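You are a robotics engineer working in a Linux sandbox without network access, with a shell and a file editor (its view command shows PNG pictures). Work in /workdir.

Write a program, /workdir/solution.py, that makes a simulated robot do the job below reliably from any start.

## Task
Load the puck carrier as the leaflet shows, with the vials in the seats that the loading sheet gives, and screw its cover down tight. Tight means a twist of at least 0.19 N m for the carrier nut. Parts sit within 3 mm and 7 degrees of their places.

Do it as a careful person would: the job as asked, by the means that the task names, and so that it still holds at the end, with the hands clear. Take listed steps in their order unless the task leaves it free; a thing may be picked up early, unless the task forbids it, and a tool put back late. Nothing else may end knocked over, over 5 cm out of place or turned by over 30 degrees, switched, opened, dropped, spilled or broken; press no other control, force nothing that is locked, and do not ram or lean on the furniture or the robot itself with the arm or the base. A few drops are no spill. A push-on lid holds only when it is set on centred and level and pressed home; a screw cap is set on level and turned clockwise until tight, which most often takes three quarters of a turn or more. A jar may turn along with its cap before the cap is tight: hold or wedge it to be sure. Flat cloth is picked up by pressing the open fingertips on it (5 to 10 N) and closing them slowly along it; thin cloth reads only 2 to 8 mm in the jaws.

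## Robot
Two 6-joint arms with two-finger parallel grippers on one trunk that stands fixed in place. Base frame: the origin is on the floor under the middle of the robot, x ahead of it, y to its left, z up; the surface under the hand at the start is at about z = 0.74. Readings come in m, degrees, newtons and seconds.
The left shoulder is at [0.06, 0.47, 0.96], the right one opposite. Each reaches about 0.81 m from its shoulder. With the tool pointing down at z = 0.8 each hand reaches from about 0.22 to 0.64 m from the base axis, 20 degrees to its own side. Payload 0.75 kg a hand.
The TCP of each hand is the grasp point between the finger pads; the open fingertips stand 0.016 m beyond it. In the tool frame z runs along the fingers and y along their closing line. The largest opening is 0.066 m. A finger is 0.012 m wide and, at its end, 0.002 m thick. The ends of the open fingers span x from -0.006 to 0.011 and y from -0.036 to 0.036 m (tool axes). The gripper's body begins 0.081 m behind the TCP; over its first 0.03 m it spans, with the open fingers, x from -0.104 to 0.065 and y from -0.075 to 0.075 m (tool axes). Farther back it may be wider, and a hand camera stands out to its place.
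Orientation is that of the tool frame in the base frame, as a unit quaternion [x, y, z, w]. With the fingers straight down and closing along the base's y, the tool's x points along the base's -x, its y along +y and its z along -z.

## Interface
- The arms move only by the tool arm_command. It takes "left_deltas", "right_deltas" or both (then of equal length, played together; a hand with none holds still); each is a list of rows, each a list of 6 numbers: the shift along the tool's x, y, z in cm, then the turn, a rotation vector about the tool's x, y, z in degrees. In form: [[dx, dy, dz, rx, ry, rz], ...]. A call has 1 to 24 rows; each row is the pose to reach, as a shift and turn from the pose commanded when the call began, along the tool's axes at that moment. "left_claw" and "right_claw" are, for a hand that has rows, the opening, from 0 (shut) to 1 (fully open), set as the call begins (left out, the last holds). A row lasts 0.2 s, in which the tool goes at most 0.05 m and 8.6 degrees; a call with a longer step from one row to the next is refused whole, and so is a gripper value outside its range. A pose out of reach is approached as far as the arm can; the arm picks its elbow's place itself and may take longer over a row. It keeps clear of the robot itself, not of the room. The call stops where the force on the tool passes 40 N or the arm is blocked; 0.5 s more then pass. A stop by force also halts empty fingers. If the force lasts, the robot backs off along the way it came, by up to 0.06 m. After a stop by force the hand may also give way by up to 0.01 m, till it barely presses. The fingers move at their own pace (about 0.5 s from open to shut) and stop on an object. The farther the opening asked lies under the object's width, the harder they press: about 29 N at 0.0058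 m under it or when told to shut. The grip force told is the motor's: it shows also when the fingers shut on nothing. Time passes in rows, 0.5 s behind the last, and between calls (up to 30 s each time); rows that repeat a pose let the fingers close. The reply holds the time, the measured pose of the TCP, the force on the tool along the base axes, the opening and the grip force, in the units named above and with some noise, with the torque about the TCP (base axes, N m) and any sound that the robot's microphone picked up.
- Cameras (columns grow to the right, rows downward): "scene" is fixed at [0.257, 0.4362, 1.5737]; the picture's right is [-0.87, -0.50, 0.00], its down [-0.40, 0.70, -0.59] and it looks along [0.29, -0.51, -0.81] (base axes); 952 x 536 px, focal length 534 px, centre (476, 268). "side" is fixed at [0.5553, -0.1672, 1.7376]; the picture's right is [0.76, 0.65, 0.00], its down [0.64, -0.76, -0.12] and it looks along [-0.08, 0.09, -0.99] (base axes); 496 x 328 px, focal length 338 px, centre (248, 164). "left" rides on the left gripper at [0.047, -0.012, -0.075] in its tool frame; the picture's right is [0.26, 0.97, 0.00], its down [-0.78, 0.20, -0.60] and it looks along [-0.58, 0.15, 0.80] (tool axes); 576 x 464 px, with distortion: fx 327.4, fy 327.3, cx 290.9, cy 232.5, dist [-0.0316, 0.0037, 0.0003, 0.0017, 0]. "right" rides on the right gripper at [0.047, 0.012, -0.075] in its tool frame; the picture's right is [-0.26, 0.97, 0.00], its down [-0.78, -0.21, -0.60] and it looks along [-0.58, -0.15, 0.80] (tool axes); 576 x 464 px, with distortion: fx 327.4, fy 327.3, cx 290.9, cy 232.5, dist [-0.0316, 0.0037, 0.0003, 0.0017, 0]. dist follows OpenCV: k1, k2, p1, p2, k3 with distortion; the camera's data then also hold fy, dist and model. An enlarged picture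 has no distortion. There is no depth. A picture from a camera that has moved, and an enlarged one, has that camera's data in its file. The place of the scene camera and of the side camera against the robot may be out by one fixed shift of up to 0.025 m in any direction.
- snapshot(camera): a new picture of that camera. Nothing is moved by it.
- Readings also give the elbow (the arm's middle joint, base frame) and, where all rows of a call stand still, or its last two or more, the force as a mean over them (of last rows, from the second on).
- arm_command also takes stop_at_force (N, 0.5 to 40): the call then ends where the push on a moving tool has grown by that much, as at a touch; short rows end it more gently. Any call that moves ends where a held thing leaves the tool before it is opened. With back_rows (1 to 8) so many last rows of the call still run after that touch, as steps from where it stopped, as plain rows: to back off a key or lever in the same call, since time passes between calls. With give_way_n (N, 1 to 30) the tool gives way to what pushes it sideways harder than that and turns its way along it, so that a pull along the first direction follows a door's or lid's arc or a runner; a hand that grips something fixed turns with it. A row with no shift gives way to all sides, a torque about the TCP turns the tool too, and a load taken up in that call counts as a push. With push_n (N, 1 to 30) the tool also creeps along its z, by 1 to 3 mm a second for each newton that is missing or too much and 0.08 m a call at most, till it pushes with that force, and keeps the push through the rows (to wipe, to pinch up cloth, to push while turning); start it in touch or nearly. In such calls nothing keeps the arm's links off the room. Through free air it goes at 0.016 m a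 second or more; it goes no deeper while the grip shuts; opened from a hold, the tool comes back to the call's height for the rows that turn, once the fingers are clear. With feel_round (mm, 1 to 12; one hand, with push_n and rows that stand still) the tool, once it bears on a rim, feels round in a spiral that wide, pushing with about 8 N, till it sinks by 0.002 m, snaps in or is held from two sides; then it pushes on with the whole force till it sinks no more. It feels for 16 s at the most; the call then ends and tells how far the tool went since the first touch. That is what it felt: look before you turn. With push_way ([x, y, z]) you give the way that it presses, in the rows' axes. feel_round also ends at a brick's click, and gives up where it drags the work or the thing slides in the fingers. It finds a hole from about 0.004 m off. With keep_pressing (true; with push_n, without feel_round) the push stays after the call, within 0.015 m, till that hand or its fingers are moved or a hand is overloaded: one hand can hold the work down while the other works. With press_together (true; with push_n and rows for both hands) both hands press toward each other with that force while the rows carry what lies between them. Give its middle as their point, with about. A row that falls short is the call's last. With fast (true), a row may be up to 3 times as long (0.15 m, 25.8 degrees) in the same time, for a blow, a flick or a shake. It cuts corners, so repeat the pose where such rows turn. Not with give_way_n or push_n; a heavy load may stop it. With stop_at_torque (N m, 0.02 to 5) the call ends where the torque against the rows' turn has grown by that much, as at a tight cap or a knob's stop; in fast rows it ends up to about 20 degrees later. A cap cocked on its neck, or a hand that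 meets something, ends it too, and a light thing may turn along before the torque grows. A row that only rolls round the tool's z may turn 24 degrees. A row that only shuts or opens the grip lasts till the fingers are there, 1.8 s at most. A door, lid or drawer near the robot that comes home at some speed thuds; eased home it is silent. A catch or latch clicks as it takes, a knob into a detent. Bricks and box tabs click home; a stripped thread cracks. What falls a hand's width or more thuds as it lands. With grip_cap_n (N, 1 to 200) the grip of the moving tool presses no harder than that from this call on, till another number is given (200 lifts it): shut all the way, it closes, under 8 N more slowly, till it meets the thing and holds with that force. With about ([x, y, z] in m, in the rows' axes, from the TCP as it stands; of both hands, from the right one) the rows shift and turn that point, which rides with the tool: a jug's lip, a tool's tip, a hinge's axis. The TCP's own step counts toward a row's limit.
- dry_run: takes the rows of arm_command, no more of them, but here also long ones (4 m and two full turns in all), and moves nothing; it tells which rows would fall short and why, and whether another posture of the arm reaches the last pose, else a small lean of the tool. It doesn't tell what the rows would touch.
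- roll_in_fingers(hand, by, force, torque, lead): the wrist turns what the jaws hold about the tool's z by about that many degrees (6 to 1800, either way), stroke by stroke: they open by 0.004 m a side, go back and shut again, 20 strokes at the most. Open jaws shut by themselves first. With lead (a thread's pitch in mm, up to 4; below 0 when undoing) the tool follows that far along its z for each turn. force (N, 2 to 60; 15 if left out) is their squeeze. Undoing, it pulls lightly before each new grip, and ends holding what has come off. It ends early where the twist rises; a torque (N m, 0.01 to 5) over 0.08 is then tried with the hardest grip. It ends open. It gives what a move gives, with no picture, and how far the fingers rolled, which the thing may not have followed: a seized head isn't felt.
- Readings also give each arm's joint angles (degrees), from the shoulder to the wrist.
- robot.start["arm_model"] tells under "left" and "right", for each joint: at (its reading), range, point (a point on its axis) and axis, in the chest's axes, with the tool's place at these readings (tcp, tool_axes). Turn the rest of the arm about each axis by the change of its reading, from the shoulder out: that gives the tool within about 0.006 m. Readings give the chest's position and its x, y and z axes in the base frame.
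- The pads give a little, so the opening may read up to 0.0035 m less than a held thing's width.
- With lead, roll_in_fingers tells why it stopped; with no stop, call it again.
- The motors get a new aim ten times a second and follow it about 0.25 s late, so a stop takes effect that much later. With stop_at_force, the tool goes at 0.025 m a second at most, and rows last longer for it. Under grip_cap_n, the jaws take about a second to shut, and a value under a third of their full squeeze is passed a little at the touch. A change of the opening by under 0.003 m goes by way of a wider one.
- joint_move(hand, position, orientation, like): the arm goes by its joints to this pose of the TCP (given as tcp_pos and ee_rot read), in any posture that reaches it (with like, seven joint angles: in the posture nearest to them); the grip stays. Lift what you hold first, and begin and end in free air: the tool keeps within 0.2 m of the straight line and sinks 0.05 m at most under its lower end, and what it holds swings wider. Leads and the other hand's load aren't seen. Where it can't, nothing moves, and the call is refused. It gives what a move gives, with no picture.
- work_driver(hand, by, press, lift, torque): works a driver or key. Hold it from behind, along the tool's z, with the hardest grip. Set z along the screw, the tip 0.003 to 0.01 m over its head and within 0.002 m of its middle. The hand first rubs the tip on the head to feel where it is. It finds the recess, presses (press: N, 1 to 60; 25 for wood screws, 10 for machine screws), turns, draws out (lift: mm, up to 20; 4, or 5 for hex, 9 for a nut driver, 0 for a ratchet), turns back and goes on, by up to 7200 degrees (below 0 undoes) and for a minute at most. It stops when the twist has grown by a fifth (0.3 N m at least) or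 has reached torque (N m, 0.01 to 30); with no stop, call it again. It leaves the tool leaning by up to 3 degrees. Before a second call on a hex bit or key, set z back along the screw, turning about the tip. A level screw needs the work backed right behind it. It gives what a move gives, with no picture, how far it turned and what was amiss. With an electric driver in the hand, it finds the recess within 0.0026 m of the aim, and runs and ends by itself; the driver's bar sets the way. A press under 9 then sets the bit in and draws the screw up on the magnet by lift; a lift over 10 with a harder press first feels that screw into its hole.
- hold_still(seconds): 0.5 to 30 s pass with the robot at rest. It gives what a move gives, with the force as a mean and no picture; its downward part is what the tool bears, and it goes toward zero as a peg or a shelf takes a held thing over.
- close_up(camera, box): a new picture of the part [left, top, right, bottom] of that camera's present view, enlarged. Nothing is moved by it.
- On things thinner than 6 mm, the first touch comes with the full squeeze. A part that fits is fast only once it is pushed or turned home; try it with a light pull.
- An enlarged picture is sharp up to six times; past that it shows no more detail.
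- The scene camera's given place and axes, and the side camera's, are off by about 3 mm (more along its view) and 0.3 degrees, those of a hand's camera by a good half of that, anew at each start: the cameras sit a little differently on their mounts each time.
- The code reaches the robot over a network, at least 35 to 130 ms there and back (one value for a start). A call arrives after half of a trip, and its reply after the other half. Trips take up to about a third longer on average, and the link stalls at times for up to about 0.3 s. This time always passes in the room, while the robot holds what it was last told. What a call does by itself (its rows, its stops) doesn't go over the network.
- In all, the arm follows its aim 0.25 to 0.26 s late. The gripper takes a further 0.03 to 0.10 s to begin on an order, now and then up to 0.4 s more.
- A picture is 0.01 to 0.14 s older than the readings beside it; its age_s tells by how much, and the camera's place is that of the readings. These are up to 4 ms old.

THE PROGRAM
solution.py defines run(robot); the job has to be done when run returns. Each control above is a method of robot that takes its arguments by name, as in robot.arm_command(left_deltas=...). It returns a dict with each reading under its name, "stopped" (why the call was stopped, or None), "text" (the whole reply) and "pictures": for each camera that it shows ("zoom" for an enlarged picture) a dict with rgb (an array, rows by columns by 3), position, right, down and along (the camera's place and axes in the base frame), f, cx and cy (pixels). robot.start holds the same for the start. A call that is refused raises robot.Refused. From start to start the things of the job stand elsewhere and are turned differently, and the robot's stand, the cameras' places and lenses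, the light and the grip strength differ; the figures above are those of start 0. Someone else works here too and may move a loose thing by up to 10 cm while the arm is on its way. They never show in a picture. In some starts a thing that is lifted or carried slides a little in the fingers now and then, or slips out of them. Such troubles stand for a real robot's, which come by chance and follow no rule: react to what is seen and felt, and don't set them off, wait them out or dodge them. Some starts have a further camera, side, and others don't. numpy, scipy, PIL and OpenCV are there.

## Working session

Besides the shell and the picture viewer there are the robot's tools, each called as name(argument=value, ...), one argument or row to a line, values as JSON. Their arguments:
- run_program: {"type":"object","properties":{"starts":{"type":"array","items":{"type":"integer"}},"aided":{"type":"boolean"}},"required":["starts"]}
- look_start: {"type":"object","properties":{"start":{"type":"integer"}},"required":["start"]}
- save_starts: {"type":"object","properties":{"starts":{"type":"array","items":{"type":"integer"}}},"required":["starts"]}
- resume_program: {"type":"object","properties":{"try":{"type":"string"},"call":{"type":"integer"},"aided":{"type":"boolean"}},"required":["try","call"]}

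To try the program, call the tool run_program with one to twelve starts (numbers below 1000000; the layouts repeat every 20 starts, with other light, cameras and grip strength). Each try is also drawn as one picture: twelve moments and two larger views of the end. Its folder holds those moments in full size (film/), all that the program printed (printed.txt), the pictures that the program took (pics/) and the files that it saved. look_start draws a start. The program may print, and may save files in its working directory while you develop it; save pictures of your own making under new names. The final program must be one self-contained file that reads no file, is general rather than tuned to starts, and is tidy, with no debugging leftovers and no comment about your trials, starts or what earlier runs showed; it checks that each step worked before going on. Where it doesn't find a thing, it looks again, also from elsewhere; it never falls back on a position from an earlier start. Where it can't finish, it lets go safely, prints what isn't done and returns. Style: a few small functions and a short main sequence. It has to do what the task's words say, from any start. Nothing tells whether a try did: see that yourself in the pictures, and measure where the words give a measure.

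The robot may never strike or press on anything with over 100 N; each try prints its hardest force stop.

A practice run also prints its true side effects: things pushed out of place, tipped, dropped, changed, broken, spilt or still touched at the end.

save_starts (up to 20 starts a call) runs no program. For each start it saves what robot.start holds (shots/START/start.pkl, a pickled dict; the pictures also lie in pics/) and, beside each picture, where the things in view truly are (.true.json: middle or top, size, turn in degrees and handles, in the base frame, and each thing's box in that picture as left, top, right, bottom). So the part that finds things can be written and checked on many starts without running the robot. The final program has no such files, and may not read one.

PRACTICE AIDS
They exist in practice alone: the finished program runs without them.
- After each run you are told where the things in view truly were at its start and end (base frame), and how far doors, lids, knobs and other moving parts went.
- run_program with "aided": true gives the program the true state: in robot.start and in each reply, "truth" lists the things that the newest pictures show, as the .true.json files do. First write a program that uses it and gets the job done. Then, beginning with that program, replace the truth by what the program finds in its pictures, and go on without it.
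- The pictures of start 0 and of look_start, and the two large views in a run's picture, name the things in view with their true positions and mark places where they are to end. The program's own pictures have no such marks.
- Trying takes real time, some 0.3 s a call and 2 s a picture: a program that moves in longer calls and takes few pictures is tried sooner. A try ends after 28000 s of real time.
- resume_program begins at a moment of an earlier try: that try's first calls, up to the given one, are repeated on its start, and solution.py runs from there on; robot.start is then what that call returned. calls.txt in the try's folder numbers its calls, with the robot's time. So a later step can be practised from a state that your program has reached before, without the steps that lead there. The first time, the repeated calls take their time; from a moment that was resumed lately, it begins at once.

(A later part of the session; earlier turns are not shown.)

View /workdir/w/a.png

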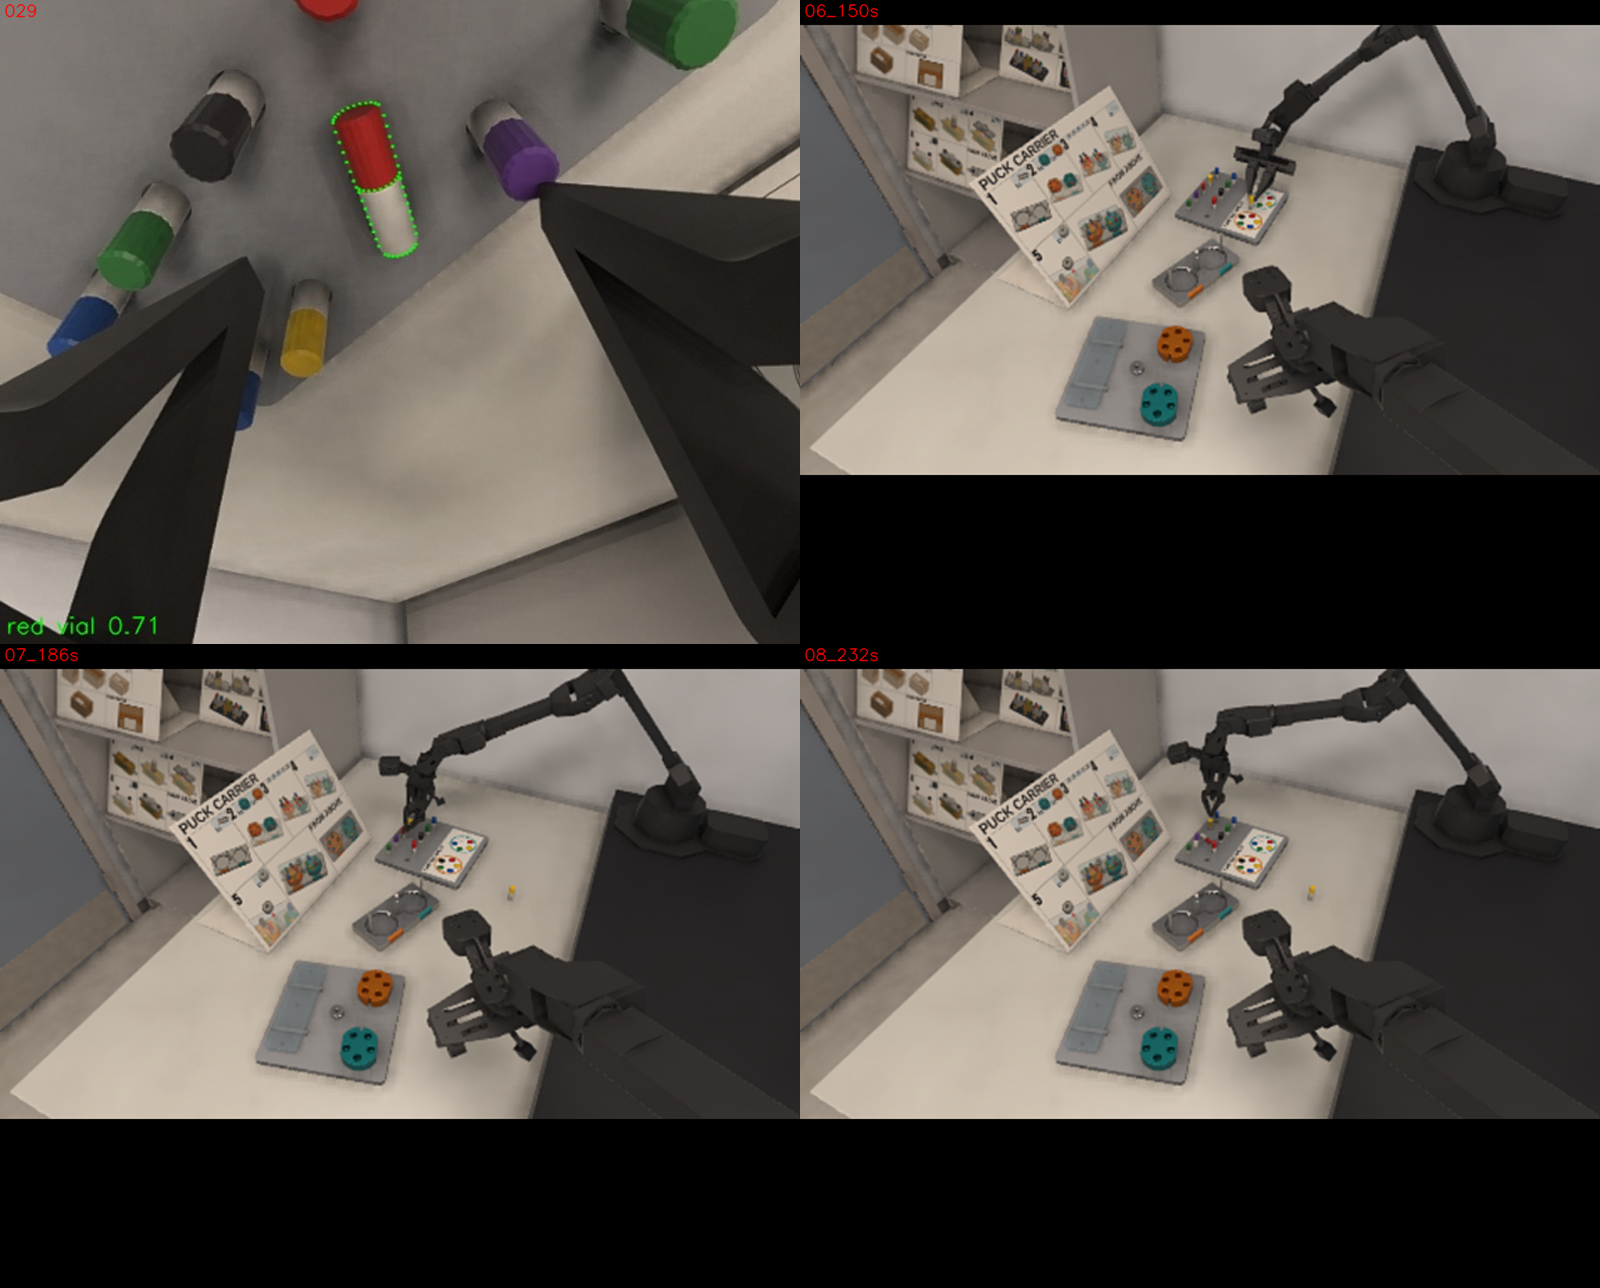

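```bash
cd /workdir && wc -l w/src/* && cat w/src/00_head* w/src/10_geometry* w/src/20_things*
```

```text
   15 w/src/00_head.py
   54 w/src/10_geometry.py
  170 w/src/20_things.py
  270 w/src/30_vision.py
  209 w/src/40_hand.py
  135 w/src/50_finding.py
  234 w/src/60_handling.py
  166 w/src/70_job.py
  107 w/src/80_run.py
 1360 total
"""Load the puck carrier: pucks, vials, cover and nut, in the leaflet's order.

Lengths are in millimetres and angles in degrees. Each part is located by fitting its edges to a
picture. The hand that works measures both the part it holds and that part's place with its own
camera, so the errors of its motor readings cancel.
"""
import itertools
from collections import Counter
from contextlib import suppress

import cv2
import numpy as np
from numpy.linalg import inv, norm
from scipy.spatial.transform import Rotation

# ---------------------------------------------------------------- poses

UP = np.array([0.0, 0.0, 1.0])


def turn(axis, degrees):
    return Rotation.from_euler(axis, degrees, degrees=True).as_matrix()


def pose(place=(0, 0, 0), axes=np.eye(3)):
    result = np.eye(4)
    result[:3, :3], result[:3, 3] = axes, place
    return result


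def flat(x, y, z, yaw=0.0):
    return pose((x, y, z), turn("z", yaw))


def raised(frame, height):
    return pose(UP * height) @ frame


def apply(frame, points):
    return np.asarray(points, float) @ frame[:3, :3].T + frame[:3, 3]


def unit(vectors):
    return vectors / (norm(vectors, axis=-1, keepdims=True) + 1e-12)


def wrap(degrees):
    return (degrees + 180) % 360 - 180


def yaw_of(frame):
    return np.degrees(np.arctan2(frame[1, 0], frame[0, 0]))


def tilt_of(frame):
    return np.degrees(np.arccos(np.clip(frame[2, 2], -1, 1)))


def toppled(frame):
    return tilt_of(frame) > 15


def nudge(step):
    """The pose for a shift and a rotation vector in degrees."""
    return pose(step[:3], cv2.Rodrigues(np.radians(np.asarray(step[3:], float)))[0])


def step_of(frame):
    return np.r_[frame[:3, 3], Rotation.from_matrix(frame[:3, :3]).as_rotvec(degrees=True)]


# ---------------------------------------------------------------- the parts' shapes

TABLE = 740.0
WELL_X, PIN_X = 45.0, 75.5
WELL_FLOOR, DECK, POST_TOP, PIN_TOP, STUD_TOP = 10.0, 16.0, 58.0, 70.0, 76.3
PUCK_TOP, SEAT_FLOOR = 22.0, 6.0
VIAL_TOP, COVER_TOP, NUT_TOP, BOARD_TOP = 40.0, 8.0, 16.0, 12.0
SEATS = [apply(flat(0, 0, 0, 36 + 72 * k), (21, 0, 0))[:2] for k in range(5)]
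WELLS = {"orange": flat(-WELL_X, 0, WELL_FLOOR, 180), "teal": flat(WELL_X, 0, WELL_FLOOR)}
DIAGRAMS = [flat(45, -63.5, BOARD_TOP), flat(-45, -63.5, BOARD_TOP, 180)]
SLOTS = [flat(x, y, 3) for y in (35, 85) for x in range(-76, 77, 38)]


def line(start, end, count, facing=UP):
    """Edge samples: each row holds a point, the edge's direction and the side it is seen from."""
    start, end = np.array(start, float), np.array(end, float)
    points = start + (end - start) * (np.arange(count)[:, None] + 0.5) / count
    return np.c_[points, np.tile(np.r_[unit(end - start), facing], (count, 1))]


def arc(centre, radius, count, first=0, last=360, side=0):
    """A level arc that is seen from above or, with side 1 or -1, from its outside or inside."""
    angles = np.radians(first + (last - first) * (np.arange(count) + 0.5) / count)
    out = np.c_[np.cos(angles), np.sin(angles), np.zeros(count)]
    return np.c_[out * radius + centre, np.cross(UP, out), out * side + UP * (not side)]


def rectangle(half_x, half_y, z, corner, side=0):
    """The straight stretches of a rectangle with round corners."""
    edges = []
    for yaw, (out, half) in zip((0, 90, 180, 270), [(half_x, half_y), (half_y, half_x)] * 2):
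        stretch = line((out, corner - half, z), (out, half - corner, z), int(half / 2), (side, 0, not side))
        edges.append(carried(flat(0, 0, 0, yaw), stretch))
    return np.vstack(edges)


def carried(frame, edges):
    return np.c_[apply(frame, edges[:, :3]), edges[:, 3:6] @ frame[:3, :3].T, edges[:, 6:] @ frame[:3, :3].T]


class Thing:
    """A rigid part, with its origin in the middle of its foot.

    Rods and bulk are upright cylinders (x, y, radius, bottom, top) that hide what lies behind
    them; the flanks of rods also count as edges. Spots are points of known colour. Face is the
    height of most edges, and faint the contrast at which an edge counts half. The fingers span its
    width at the height of its waist. After a fall it rests at one of its tilts.
    """

    def __init__(self, name, edges, face, rods=(), bulk=(), spots=(), faint=0.08, width=0, waist=0, tilts=(0,)):
        self.name, self.edges, self.face, self.faint = name, np.vstack(edges), face, faint
        self.rods, self.bulk, self.spots = list(rods), list(bulk), list(spots)
        self.width, self.waist, self.tilts = width, UP * waist, tilts
        self.radius = norm(self.edges[:, :2], axis=1).max()
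        self.round = np.allclose((self.edges[:, :2] * self.edges[:, 3:5]).sum(1), 0)
        self.slim = self.face > 3 * self.radius
        self.fading = 0.25  # the share of its spots that may fail to show their colour
        self.lost, self.twins = False, []  # twins are things that it could be taken for
        self.depot = None  # where it can be set down
        self.parent, self.local, self.children = None, np.eye(4), []

    @property
    def pose(self):
        return self.parent.pose @ self.local if self.parent else self.local

    @pose.setter
    def pose(self, frame):
        self.local = inv(self.parent.pose) @ frame if self.parent else frame

    @property
    def crown(self):
        """A level frame in the middle of its face."""
        return pose(apply(self.pose, UP * self.face))

    def attach(self, parent, local=None):
        """Make it ride on another thing or a hand, or stand by itself if parent is None."""
        frame = self.pose
        if self.parent:
            self.parent.children.remove(self)
        if parent:
            parent.children.append(self)
        self.parent = parent
        self.pose = frame if local is None else parent.pose @ local

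    def root(self):
        return self.parent.root() if isinstance(self.parent, Thing) else self

    def family(self):
        return [self] + [member for child in self.children for member in child.family()]


def make_carrier():
    edges = [rectangle(92, 44, DECK, 6), arc((0, 0, POST_TOP), 7, 20), arc((0, 0, STUD_TOP), 1.9, 10)]
    rods = [(0, 0, 7, DECK, POST_TOP), (0, 0, 3, POST_TOP, STUD_TOP - 1)]
    spots = []
    for colour, well in WELLS.items():
        x, pin = well[0, 3], np.sign(well[0, 3]) * PIN_X
        edges += [arc((x, 0, DECK), 35, 60), arc((pin, 0, PIN_TOP), 1.3, 8),
                  line((x - 20, -37.2, 16.7), (x + 20, -37.2, 16.7), 14),
                  line((x - 20, -44, 2.5), (x + 20, -44, 2.5), 14, (0, -1, 0))]
        for end in (x - 20, x + 20):
            edges += [line((end, -37.2, 16.7), (end, -44, 16.7), 3),
                      line((end, -44, 4), (end, -44, DECK), 4, (0, -1, 0))]
        rods.append((pin, 0, 2.5, DECK, PIN_TOP - 1))
        spots += [((x + along, -41, 16.7), colour) for along in (-14, -7, 0, 7, 14)]
    return Thing("carrier", edges, DECK, rods, spots=spots, width=14)


def make_puck(colour):
    edges = [arc((*seat, PUCK_TOP), 6.25, 24) for seat in SEATS]
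    for z, side in ((PUCK_TOP, 0), (0.5, 1)):
        edges += [arc((0, 0, z), 33.3, (last - first) // 4, first, last, side)
                  for first, last in ((6, 59), (121, 239), (301, 354))]
        edges += [line((-16, s * 28.85, z), (16, s * 28.85, z), 14, (0, s * side, not side)) for s in (1, -1)]
    edges += [line((27.2, y, PUCK_TOP), (33, y, PUCK_TOP), 5) for y in (3.3, -3.3)]
    edges.append(line((27.2, -3.3, PUCK_TOP), (27.2, 3.3, PUCK_TOP), 5))
    spots = [((*(-seat * scale), PUCK_TOP), colour) for seat in SEATS for scale in (0.4, 1.1)]
    bulk = [(0, 0, 28.4, 1, PUCK_TOP)] + [(x, y, 19, 1, PUCK_TOP) for x in (-10, 9) for y in (-9, 9)]
    return Thing(f"{colour} puck", edges, PUCK_TOP, bulk=bulk, spots=spots, width=58, waist=PUCK_TOP - 6)


def make_vial(colour):
    edges = [arc((0, 0, VIAL_TOP - 0.3), 5.8, 24, side=-1), arc((0, 0, 23), 6, 24, side=1),
             arc((0, 0, 0.5), 5.4, 24, side=1)]
    spots = [((x, y, VIAL_TOP), colour) for x, y in ((2, 0), (-1, 2), (-1, -2))]
    rods = [(0, 0, 5.7, 1, 22), (0, 0, 6, 23, 39)]
    return Thing(f"{colour} vial", edges, VIAL_TOP - 8, rods, spots=spots, width=12, waist=VIAL_TOP - 7,
                 tilts=(0, 35, 90))


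def make_board():
    edges = [rectangle(105, 110, BOARD_TOP, 12), carried(flat(0, -57.5, 0), rectangle(95, 42.5, BOARD_TOP, 0))]
    edges += [arc((*slot[:2, 3], BOARD_TOP), 6.5, 16) for slot in SLOTS]
    for diagram in DIAGRAMS:
        edges += [arc(diagram[:3, 3], radius, 32) for radius in (30.5, 33.5)]
        edges += [arc(apply(diagram, (*seat, 0)), 8, 16) for seat in SEATS]
    return Thing("vial board", edges, BOARD_TOP, bulk=[(*slot[:2, 3], 20, 0, BOARD_TOP) for slot in SLOTS])


def make_cover():
    edges = [rectangle(87, 28, COVER_TOP, 6), rectangle(87, 28, 0, 6, side=1)]
    for x, radius in ((-PIN_X, 3.3), (0, 4), (PIN_X, 3.3)):
        edges += [arc((x, 0, z), radius, 16) for z in (0, COVER_TOP)]
    return Thing("cover", edges, COVER_TOP, faint=0.03, width=56, waist=COVER_TOP / 2)


def make_nut():
    edges = [arc((0, 0, NUT_TOP - 0.2), 11.8, 48), arc((0, 0, NUT_TOP), 3.7, 24),
             arc((0, 0, 6.5), 12.2, 40, side=1)]
    rods = [(0, 0, 12.2, 6.5, NUT_TOP - 1)]
    return Thing("nut", edges, NUT_TOP, rods, faint=0.05, width=25, waist=NUT_TOP - 7, tilts=(0, 40))


def make_fingers(opening):
    corners = [((8.4, 2.9, 15), (14.6, 15.5, -15)), ((8.4, -0.1, 15), (-1, -0.1, 15)),
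               ((-1, -0.1, 15), (-18.7, 4.7, -35)), ((2.3, 1.9, -2.5), (-9.4, 5, -35))]
    edges = [line(*[(x, side * (y + opening / 2), z) for x, y, z in ends], 24, -UP)
             for ends in corners for side in (1, -1)]
    return Thing("fingers", edges, 0, faint=0.2)


def finger_gap(points, opening):
    """About how far points, given in the tool's frame, lie outside the fingers."""
    x, out, back = points[..., 0], np.abs(points[..., 1]) - opening / 2, 15.5 - points[..., 2]
    wedge = np.max([-back, back - 85, x - 7.6 - 0.24 * back, -1 - 0.35 * back - x], axis=0)
    knuckle = np.hypot(x - 16, back - 68) - 13
    across = np.maximum(0.1 * back - out, out - np.minimum(1.8 + 0.43 * back, 28))
    return np.maximum(np.minimum(wedge, knuckle), across)
```

```bash
cd /workdir && cat w/src/30_vision* w/src/40_hand*
```

```text
# ---------------------------------------------------------------- seeing

HUES = {"red": 28, "orange": 56, "yellow": 82, "green": 150, "teal": 205, "blue": 245, "purple": 298}
FOUND, GOOD, SURE = 0.33, 0.44, 0.53  # ratings of a fit, from the least that counts to one that leaves no doubt


class Picture:
    """A camera's picture as log brightness and two log colour ratios, and the camera's pose.

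    Hands are those that may be in the picture; the first of them carries the camera. Blockers are
    things that may hide others.
    """

    def __init__(self, data, hands=()):
        self.hands, self.blockers = hands, [load for hand in hands for load in hand.children]
        self.pose = hands[0].pose @ hands[0].mount if hands else camera_pose(data)
        self.focal = np.array([data["f"], data.get("fy", data["f"])])
        self.centre = np.array([data["cx"], data["cy"]]) - 0.5
        self.distortion = data.get("dist", np.zeros(5))
        self.size = np.array(data["rgb"].shape[1::-1])
        logs = np.log(cv2.GaussianBlur(data["rgb"].astype("f4"), (0, 0), 0.9) + 20)
        self.tone = logs @ np.array([[1 / 3, 1, 0.5], [1 / 3, -1, 0.5], [1 / 3, 0, -1]], "f4")
        tints = self.tone[::4, ::4, 1:].reshape(-1, 2)
        self.tone[..., 1:] -= np.median(np.r_[tints[norm(tints, axis=1) < 0.35], [[0, 0]]], axis=0)

    def pixels(self, frame, points):
        """Where points, given in a frame, appear."""
        ahead = apply(inv(self.pose) @ frame, points)
        x, y = np.moveaxis(ahead[..., :2] / np.maximum(ahead[..., 2:], 1), -1, 0)
        k1, k2, p1, p2, _ = self.distortion
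        r = np.minimum(x * x + y * y, 3)
        gain = 1 + k1 * r + k2 * r * r + 2 * p1 * y + 2 * p2 * x
        return np.stack([x * gain + p2 * r, y * gain + p1 * r], axis=-1) * self.focal + self.centre

    def sample(self, pixels):
        grid = pixels.astype("f4").reshape(len(pixels), -1, 2)
        tones = cv2.remap(self.tone, grid, None, cv2.INTER_LINEAR, borderMode=cv2.BORDER_REPLICATE)
        return tones.reshape(*pixels.shape[:-1], 3)

    def holds(self, pixels):
        return ((pixels > 3) & (pixels < self.size - 4)).all(axis=-1)

    def scale(self, frame):
        """Pixels to the millimetre at a place."""
        return self.focal[0] / norm(frame[:3, 3] - self.pose[:3, 3])

    def box(self, frame, radius):
        """The part of the picture that shows a radius round a place."""
        half = self.size / 2 * np.clip(2 * radius * self.scale(frame) / self.size[1], 1 / 6, 0.95)
        middle = np.clip(self.pixels(frame, np.zeros(3)), half, self.size - half)
        return np.r_[middle - half, middle + half].round().astype(int).tolist()


def camera_pose(data):
    axes = Rotation.from_matrix(np.c_[data["right"], data["down"], data["along"]]).as_matrix()
    return pose(np.array(data["position"]) * 1000, axes)


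def tint_of(colour):
    return turn("z", HUES[colour])[:2, 0] if colour in HUES else np.zeros(2)


def colour_of(tone):
    """The name of a tone's colour; a bright tone without one has None."""
    if norm(tone[1:]) > 0.25:
        return max(HUES, key=lambda colour: tint_of(colour) @ tone[1:])
    return "black" if tone[0] < np.log(110) else None


def behind_rods(points, eye, rods):
    hidden, rays = np.zeros(len(points), bool), eye - points
    for x, y, radius, bottom, top in rods:
        enter, leave = np.sort((np.array([[bottom], [top]]) - points[:, 2]) / (rays[:, 2] + 1e-9), axis=0).clip(0, 1)
        offset = points[:, :2] - (x, y)
        nearest = np.clip(-(offset * rays[:, :2]).sum(1) / (rays[:, :2] ** 2 + 1e-9).sum(1), enter, leave)
        hidden |= (leave > enter + 1e-4) & (norm(offset + nearest[:, None] * rays[:, :2], axis=1) < radius - 0.1)
    return hidden


def behind_fingers(points, eye, opening):
    """Which points the fingers hide from an eye; all are given in the tool's frame."""
    rays = points - eye
    depths = np.minimum(norm(eye) + np.arange(-75, 35, 2.5), norm(rays, axis=1)[:, None] - 2)
    return finger_gap(eye + depths[..., None] * unit(rays)[:, None], opening).min(axis=1) < 0.8


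def in_sight(picture, thing, points):
    """Which points of a thing are hidden neither by other things nor by fingers."""
    free = picture.holds(picture.pixels(thing.pose, points))
    for other in {*thing.root().family(), *picture.blockers}:
        into = inv(other.pose)
        free &= ~behind_rods(apply(into @ thing.pose, points), (into @ picture.pose)[:3, 3], other.rods + other.bulk)
    for hand in picture.hands:
        into = hand.mount @ inv(picture.pose) if hand is picture.hands[0] else inv(hand.pose)
        free &= ~behind_fingers(apply(into @ thing.pose, points), (into @ picture.pose)[:3, 3], hand.opening)
    return free


def outline(picture, thing, alone=False):
    """The edge samples of a thing, and of what it carries, that the picture should show."""
    edges = []
    for member in [thing] if alone else thing.family():
        eye = (inv(member.pose) @ picture.pose)[:3, 3]
        own = [member.edges[(unit(eye - member.edges[:, :3]) * member.edges[:, 6:]).sum(1) > 0.05]]
        for x, y, radius, bottom, top in member.rods:
            bearing = np.arctan2(eye[1] - y, eye[0] - x)
            aside = np.arccos(min(radius / np.hypot(eye[0] - x, eye[1] - y), 1))
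            for angle in (bearing + aside, bearing - aside):
                foot = x + radius * np.cos(angle), y + radius * np.sin(angle)
                own.append(line((*foot, bottom), (*foot, top), int((top - bottom) / 2.5)))
        edges.append(carried(inv(thing.pose) @ member.pose, np.vstack(own)))
    edges = np.vstack(edges)
    return edges[in_sight(picture, thing, edges[:, :3])]


def spots_of(thing):
    """The spots of a thing and of what it carries: their points and their tints."""
    rows = [np.r_[apply(inv(thing.pose) @ member.pose, point), tint_of(colour)]
            for member in thing.family() for point, colour in member.spots if colour in HUES]
    return np.hsplit(np.reshape(rows, (-1, 5)), [3])


def colours_agree(picture, thing):
    """The share of a thing's spots in sight that have their colour."""
    points, tints = spots_of(thing)
    seen = in_sight(picture, thing, points)
    if seen.sum() < 3:
        return 1.0
    tones = picture.sample(picture.pixels(thing.pose, points[seen]))[:, 1:]
    return np.mean((tones * tints[seen]).sum(1) > np.maximum(0.1, 0.85 * norm(tones, axis=1)))


def mistaken(picture, thing):
    """Whether a lost vial is being fitted to another vial or, from right above, to a dot of the sheet."""
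    if not (thing.lost and thing.slim):
        return False
    ray = unit((thing.crown - picture.pose)[:3, 3])
    cap = colour_of(picture.sample(picture.pixels(thing.pose, [thing.waist]))[0])
    return (thing.name != f"{cap} vial" or (ray[2] < -0.91 and not toppled(thing.pose))
            or any(norm(np.cross((twin.crown - thing.crown)[:3, 3], ray)) < 14 for twin in thing.twins))


def nearest_edges(picture, pixels, normals, window, faint):
    """For each sample, how far along its normal the picture has an edge, and how good that is."""
    steps = np.arange(-np.ceil(2.5 * window) - 1, np.ceil(2.5 * window) + 1.01, 0.5)
    across = pixels[:, None] + steps[:, None] * normals[:, None]
    strips = [picture.sample(across + k * normals[:, None, ::-1] * (1, -1)) for k in (-1.5, 0, 1.5)]
    mean = sum(strips) / 3
    contrast = norm(mean[:, 4:] - mean[:, :-4], axis=2)
    askew = norm(strips[0] - strips[2], axis=2)[:, 3:-3] / 1.5
    before, here, after, steps = contrast[:, :-2], contrast[:, 1:-1], contrast[:, 2:], steps[3:-3]
    merit = (here > before) * (here >= after) * np.exp(-0.5 * (steps / window) ** 2)
    merit = merit * here / (here + faint) * np.maximum(1 - (askew / (here + 1e-6)) ** 2, 0)
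    best = np.arange(len(pixels)), merit.argmax(axis=1)
    bend = np.minimum(before[best] - 2 * here[best] + after[best], -1e-6)
    return steps[best[1]] + np.clip(0.25 * (before[best] - after[best]) / bend, -0.25, 0.25), merit[best]


def edge_pull(picture, frame, edges, slack, faint):
    """The normal equations that move edge samples onto the picture's edges, and their merits."""
    points, window = edges[:, :3], slack * max(picture.scale(frame), 2.5)
    pixels = picture.pixels(frame, points)
    normals = unit(picture.pixels(frame, points + 0.1 * edges[:, 3:6]) - pixels)[:, ::-1] * (1, -1)
    misses, merits = nearest_edges(picture, pixels, normals, window, faint)
    slopes = np.array([((picture.pixels(frame @ nudge(step / 100), points) - pixels) * normals).sum(1) * 100
                       for step in np.eye(6)])
    weighted = slopes * merits / (window + 0.5) ** 2
    return weighted @ slopes.T, weighted @ misses, merits.sum(), len(merits)


def fit(pictures, thing, spread, slack=1.6, alone=False):
    """Move a thing onto the pictures' edges, which lie within about slack of it, and rate the fit.

    Spread tells how unsure its pose is: three shifts and three turns, in its own axes.
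    """
    guess, firmness = thing.pose, np.diag(1 / np.square(spread))
    enough = 0.4 * min(len(thing.edges), 300)
    for slacks in (np.geomspace(slack, 0.45, 9), (0.8, 0.45, 0.45)):
        views = [(picture, outline(picture, thing, alone)) for picture in pictures]
        if sum(len(edges) for _, edges in views) < enough / 2:
            return 0.0
        for near in slacks:
            pulls = [edge_pull(picture, thing.pose, edges, near, thing.faint) for picture, edges in views if len(edges)]
            stiffness, pull, merit, count = map(sum, zip(*pulls))
            pull = pull - firmness @ step_of(inv(guess) @ thing.pose)
            thing.pose = thing.pose @ nudge(np.linalg.solve(stiffness + firmness, pull))
    if mistaken(pictures[0], thing):
        return 0.0
    return merit / max(count, enough) * min(colours_agree(pictures[0], thing) + thing.fading, 1)


def plan_view(picture, plane, cell, half, faint):
    """The picture laid onto a level plane: edge directions (angles doubled) and tints per cell."""
    ticks = (np.arange(4 * half + 2) - 2 * half - 0.5) * cell / 2
    pixels = picture.pixels(plane, np.dstack([*np.meshgrid(ticks, ticks), np.zeros((len(ticks),) * 2)]))
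    tones = cv2.GaussianBlur(picture.sample(pixels), (0, 0), 0.8)
    dy, dx = np.gradient(tones, axis=(0, 1))
    slope = np.sqrt((dx * dx + dy * dy).sum(2, keepdims=True))
    directions = np.dstack([(dx * dx - dy * dy).sum(2), 2 * (dx * dy).sum(2)]) / (slope * (slope + faint / 2) + 1e-9)
    tints = tones[..., 1:] / np.maximum(norm(tones[..., 1:], axis=2, keepdims=True), 0.5)
    field = (np.dstack([directions, tints]) * picture.holds(pixels)[..., None]).astype("f4")
    return cv2.resize(cv2.GaussianBlur(field, (0, 0), 1), None, fx=0.5, fy=0.5, interpolation=cv2.INTER_AREA)


def likely_poses(picture, thing, guess, reach, swing):
    """Rated poses of a thing within reach of a guess and turned by up to swing."""
    thing.pose, fallen = guess, thing.round and toppled(guess)
    size, swing = (thing.face, swing) if fallen else (thing.radius, swing * (not thing.round))
    edges = outline(picture, thing) if swing < 180 else thing.edges[thing.edges[:, 8] > 0]
    (points, tints), plane = spots_of(thing), thing.crown
    eye = picture.pose[:3, 3] - plane[:3, 3]
    cell = max(size / 60, 1.5 / picture.scale(plane), 0.8)
    half, cells = int(1.3 * size / cell) + 8, int(reach / cell)
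    field = plan_view(picture, plane, cell, half + cells, thing.faint)

    def cast(frame, places):
        rays = apply(inv(plane) @ frame, places) - eye
        return (eye[:2] - rays[:, :2] * eye[2] / np.minimum(rays[:, 2:], -1)) / cell + half

    rated = []
    for yaw in np.linspace(-swing, swing, 2 * int(np.radians(swing) * (size + thing.radius) / cell / 3 + 0.5) + 1):
        thing.pose = frame = plane @ flat(0, 0, 0, yaw) @ inv(plane) @ guess
        edges = outline(picture, thing) if fallen else edges
        places = cast(frame, np.r_[edges[:, :3], points])
        x, y = unit(cast(frame, edges[:, :3] + 0.1 * edges[:, 3:6]) - places[:len(edges)]).T
        values = np.r_[np.c_[y * y - x * x, -2 * x * y, 0 * x, 0 * x], np.c_[0 * tints, 3 * tints]]
        stencil = np.zeros((2 * half + 3, 2 * half + 3, 4), "f4")
        np.add.at(stencil, tuple(np.clip(places + 1.5, 0, 2 * half + 2).astype(int).T[::-1]), values)
        votes = cv2.matchTemplate(field, stencil[1:-1, 1:-1], cv2.TM_CCORR)
        for _ in range(3):
            _, vote, _, peak = cv2.minMaxLoc(votes)
            rated.append((vote, flat(*(np.array(peak) - cells) * cell, 0) @ frame))
            cv2.circle(votes, peak, 4, -1e6, -1)
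    return rated


def best_fit(picture, thing, rated, count, spread):
    """The rating and pose of the best fit from so many of the best rated poses that differ."""
    starts, results = [], [(0.0, rated[0][1])]
    for _, frame in sorted(rated, key=lambda entry: -entry[0]):
        thing.pose = frame
        if all(norm(step_of(inv(frame) @ other)) > 5 for other in starts) and not mistaken(picture, thing):
            starts.append(frame)
            results.append((fit([picture], thing, spread), thing.pose))
        if len(starts) == count:
            break
    return max(results, key=lambda result: result[0])


def locate(picture, thing, reach, swing, spread):
    """Search the picture round a thing's last pose; give the best rating and its pose.

    Unless the find is sure, it also allows for a hand's camera being higher or steeper than read.
    """
    guess, count = thing.pose, 8 if swing == 180 else 3
    rated = [(np.inf, guess)] + likely_poses(picture, thing, guess, reach, swing)
    results = [best_fit(picture, thing, rated, count, spread)]
    if picture.hands and results[0][0] < SURE:
        eye, across = pose(picture.pose[:3, 3]), unit(np.cross(guess[:3, 3] - picture.pose[:3, 3], UP))
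        errors = [pose(UP * min(reach, 20) * share) for share in (-0.4, -0.2, 0.2, 0.4)]
        errors += [eye @ nudge(np.r_[0, 0, 0, across * pitch]) @ inv(eye) for pitch in (-3, 3)
                   if reach > 30 and not thing.round]
        for error in errors:
            rated = likely_poses(picture, thing, error @ guess, reach, swing)
            results.append(best_fit(picture, thing, rated, count // 3 + 1, spread))
    results.append(best_fit(picture, thing, results, 1, spread))
    thing.pose = guess
    return max(results, key=lambda result: result[0])


# ---------------------------------------------------------------- the arms

SHOULDERS = {"left": np.array([60.0, 470.0, 960.0]), "right": np.array([60.0, -470.0, 960.0])}
UPPER_ARM, FOREARM, WRIST_TO_TCP = np.array([59.55, 0.0, 300.0]), 300.0, 200.0
LOWEST_ELBOW = turn("y", 70) @ UPPER_ARM
PLAY = np.array([0.3, 0.72, 0.41, 0.11, 0.13, 0.18])  # about how far friction lets each joint trail its aim
PINCH = np.array([1.5, 0.0, 10.0])  # where the pads bear, in the tool's frame
WIDE_OPEN = 66.0
TRAVEL_HEIGHT = TABLE + 145


class Trouble(Exception):
    """A step did not work."""


def tool_at(shoulder, joints):
    upper = turn("ZY", joints[:2])
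    lower = upper @ turn("Y", joints[2])
    tool = lower @ turn("ZYZ", joints[3:])
    return pose(shoulder + upper @ UPPER_ARM + lower[:, 2] * FOREARM + tool[:, 2] * WRIST_TO_TCP, tool)


def joint_rates(shoulder, joints):
    """How the tool shifts and turns, in its own axes, for each degree of each joint."""
    back = inv(tool_at(shoulder, joints))
    return np.array([step_of(back @ tool_at(shoulder, joints + step / 100)) * 100 for step in np.eye(6)]).T


def grasp(point, heading, lean):
    """The tool's pose that pinches a point from above, the fingers leaning towards the heading."""
    return pose(point, turn("ZY", (heading, 180 - lean))) @ pose(-PINCH)


def backed(tool, distance):
    """The tool drawn back so that its camera keeps the pinched point in view."""
    return tool @ pose((distance / 3, 0, -distance))


class Hand:
    """An arm with its gripper and camera. Its pose is the reading, set right by what it has seen."""

    def __init__(self, robot, side):
        self.robot, self.side, self.shoulder = robot, side, SHOULDERS[side]
        self.other, self.children = None, []
        self.skew = np.eye(4)  # the true tool against the read one, before the wrist's roll
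        self.play, self.trail = PLAY, np.zeros(6)  # trail is where each joint's aim lies within its play
        self.note(robot.start)
        self.mount = inv(self.read) @ camera_pose(robot.start["pictures"][side])

    def note(self, reply):
        axes = Rotation.from_quat(reply[f"{self.side}_ee_rot"]).as_matrix()
        self.read = pose(np.array(reply[f"{self.side}_tcp_pos"]) * 1000, axes)
        self.opening = reply[f"{self.side}_gripper_width"] * 1000
        self.force = norm(reply[f"{self.side}_wrist_force"])
        signs = (-1, 1, 1, -1, 1, -1) if self.side == "left" else 1
        self.joints = np.delete(reply[f"{self.side}_joint angles"], 2) * signs
        return reply

    @property
    def pose(self):
        roll = nudge((0, 0, 0, 0, 0, self.joints[5]))
        return self.read @ roll.T @ self.skew @ roll

    def as_read(self, tool):
        """What the motors would read with the tool at a pose."""
        roll = flat(0, 0, 0, self.joints[5] + self.swing(self.pose) - self.swing(tool))
        return tool @ roll.T @ inv(self.skew) @ roll

    def level(self, seen):
        """Learn the tool's skew from a thing that was seen tilted but stands level; give its pose."""
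        righting = Rotation.align_vectors([UP], [seen[:3, 2]])[0].as_matrix()
        before, roll = self.pose, flat(0, 0, 0, self.joints[5])
        self.skew = roll @ inv(self.read) @ pose(before[:3, 3], righting @ before[:3, :3]) @ roll.T
        return self.pose @ inv(before) @ seen

    def bearing(self, frame):
        x, y, _ = frame[:3, 3] - self.shoulder
        return np.degrees(np.arctan2(y, x))

    def swing(self, tool):
        """How far a pose of the tool is turned from the arm's own direction."""
        return wrap(yaw_of(tool) + 180 - self.bearing(tool))

    def spare_reach(self, tool):
        x, y, z = apply(self.as_read(tool), -UP * WRIST_TO_TCP) - self.shoulder
        return FOREARM - 12 - norm((np.hypot(x, y), 0, z) - LOWEST_ELBOW)

    def within_reach(self, tool):
        inward = turn("z", self.bearing(tool @ pose(-UP * WRIST_TO_TCP)))[:, 0]
        return pose(inward * 1.2 * min(self.spare_reach(tool), 0)) @ tool

    def spans(self, thing):
        return -3.5 < self.opening - thing.width < 1.5

    def picture(self, around=None, radius=None):
        """A picture of the whole view, or an enlarged one of a radius round a frame."""
        if around is None:
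            return Picture(self.robot.snapshot(camera=self.side)["pictures"][self.side], (self, self.other))
        whole = Picture(self.robot.start["pictures"][self.side], (self,))
        reply = self.robot.close_up(camera=self.side, box=whole.box(around, radius))
        return Picture(reply["pictures"]["zoom"], (self, self.other))

    def send(self, steps, **options):
        """Play steps, each a shift and a turn from the present aim, in the tool's axes."""
        begun = np.eye(4)
        for first in range(0, len(steps), 24):
            frames = [nudge(step) for step in steps[first:first + 24]]
            rows = [(step_of(inv(begun) @ frame) / (10, 10, 10, 1, 1, 1)).tolist() for frame in frames]
            reply = self.note(self.robot.arm_command(**{f"{self.side}_deltas": rows}, **options))
            if reply["stopped"] and "stop_at_torque" not in options:
                raise Trouble(f"the {self.side} arm was stopped: {reply['stopped']}")
            begun = frames[-1]
        return reply

    def grip(self, opening):
        self.send([np.zeros(6)], **{f"{self.side}_claw": float(min(opening / WIDE_OPEN, 1))})

    def move(self, *goals, pace=25):
        """Go through poses of the tool on straight lines, at so many millimetres a row."""
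        frames = [np.eye(4)]
        for goal in goals:
            leg = step_of(inv(frames[-1]) @ inv(self.read) @ self.as_read(goal))
            count = int(max(norm(leg[:3]) / pace, norm(leg[3:]) / 6)) + 1
            frames += [frames[-1] @ nudge(leg * (k + 1) / count) for k in range(count)]
        rates = joint_rates(self.shoulder, self.joints)
        trail = np.clip(self.trail + 3 * np.linalg.solve(rates, leg), -self.play, self.play)
        frames[-1] = frames[-1] @ nudge(rates @ (trail - self.trail))
        self.trail = trail
        self.send([step_of(frame) for frame in frames[1:]])

    def travel(self, goal):
        """Go to a pose, over the tops of all parts unless it is close by; the other hand makes way."""
        if norm(goal[:2, 3] - self.other.pose[:2, 3]) < 130:
            self.other.park()
        for _ in range(2):
            ends = (self.pose, goal) if norm(goal[:2, 3] - self.pose[:2, 3]) > 15 else ()
            tops = [raised(end, max(TRAVEL_HEIGHT - end[2, 3], 0)) for end in ends]
            if abs(self.swing(goal) - self.swing(self.pose)) > 130:
                halfway = flat(*(self.pose + goal)[:2, 3] / 2, TRAVEL_HEIGHT)
                tops.insert(1, grasp(halfway[:3, 3], self.bearing(halfway), 10))
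            self.move(*map(self.within_reach, tops), goal)
            for _ in range(2):
                if norm(goal[:3, 3] - self.pose[:3, 3]) < 30:
                    return
                self.send(np.zeros((5, 6)))
        raise Trouble(f"the {self.side} arm does not get where it is sent")

    def park(self):
        place = flat(280, 0.55 * self.shoulder[1], TRAVEL_HEIGHT + 40)
        if norm(place[:3, 3] - self.pose[:3, 3]) > 40:
            self.travel(grasp(place[:3, 3], self.bearing(place), 15))

    def steer(self, point, target, pace=6):
        """Take a point of the tool straight to a target by shifts alone, making up for joint play.

        Turns are carried out in coarse lumps, so they would spoil fine moves. Gives the way left.
        """
        rates = joint_rates(self.shoulder, self.joints)
        per_shift = inv(rates)[:, :3]
        at_point = rates[:3] + np.cross(np.radians(rates[3:].T), point).T
        way = (target - apply(self.pose, point)) @ self.read[:3, :3]
        count = int(norm(way) / pace) + 1
        shift, gone, steps, before = np.zeros(3), np.zeros(6), [], self.read
        for k in range(count):
            shift = shift + way / count
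            for _ in range(300):
                aims = self.trail + per_shift @ shift
                reached = np.clip(gone, aims - self.play, aims + self.play)
                shift = shift + 0.3 * (way * (k + 1) / count - at_point @ reached)
            gone = reached
            steps.append(np.r_[shift, 0, 0, 0])
        self.send(steps)
        self.learn_play(aims, gone, np.linalg.solve(rates, step_of(inv(before) @ self.read)))
        return target - apply(self.pose, point)

    def learn_play(self, aims, expected, moved):
        """Update play and trail from how far the joints went; one that reverses crosses all its play."""
        crossed = (np.sign(expected) * self.trail < -0.7 * self.play) & (abs(expected) < 1) & (self.force < 7)
        excess = np.clip(np.sign(expected) * (moved - expected), -0.15, 0.4)
        self.play = np.clip(self.play - 0.15 * crossed * excess, 0.6 * PLAY, 1.15 * PLAY)
        self.trail = np.clip(np.where(abs(moved) > 0.25, 10 * moved, aims - moved), -self.play, self.play)

    def settle(self, point, target, within):
        """Steer until the point is within a distance of the upright line through the target."""
        for _ in range(8):
            way = target - apply(self.pose, point)
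            if norm(way[:2]) < within and abs(way[2]) < max(within, 1.5):
                return
            left = self.steer(point, target - UP * way[2] * (0 < way[2] < 1.5))
            if self.force > 11 and norm(left) > min(5, 0.7 * norm(way)):
                return self.relax(left)

    def relax(self, left):
        """Take back the part of a way that the hand could not go, so that it stops pressing."""
        back = np.r_[-left @ self.read[:3, :3], 0, 0, 0]
        self.send(np.linspace(0, back, int(norm(left) / 15) + 2)[1:])

    def roll(self, degrees, pace, sink=0.0, **options):
        """Roll the wrist, clockwise as seen from above, at so many degrees a row."""
        steps = np.linspace(0, (0, 0, sink, 0, 0, degrees), int(abs(degrees) / pace) + 2)
        return self.send(steps[1:], **options)

    def push(self, point, target, pace=3):
        """Steer towards a target that the point may not get to, then take the strain off the arm."""
        left = self.steer(point, target, pace)
        if norm(left) > 2:
            self.relax(left)
```

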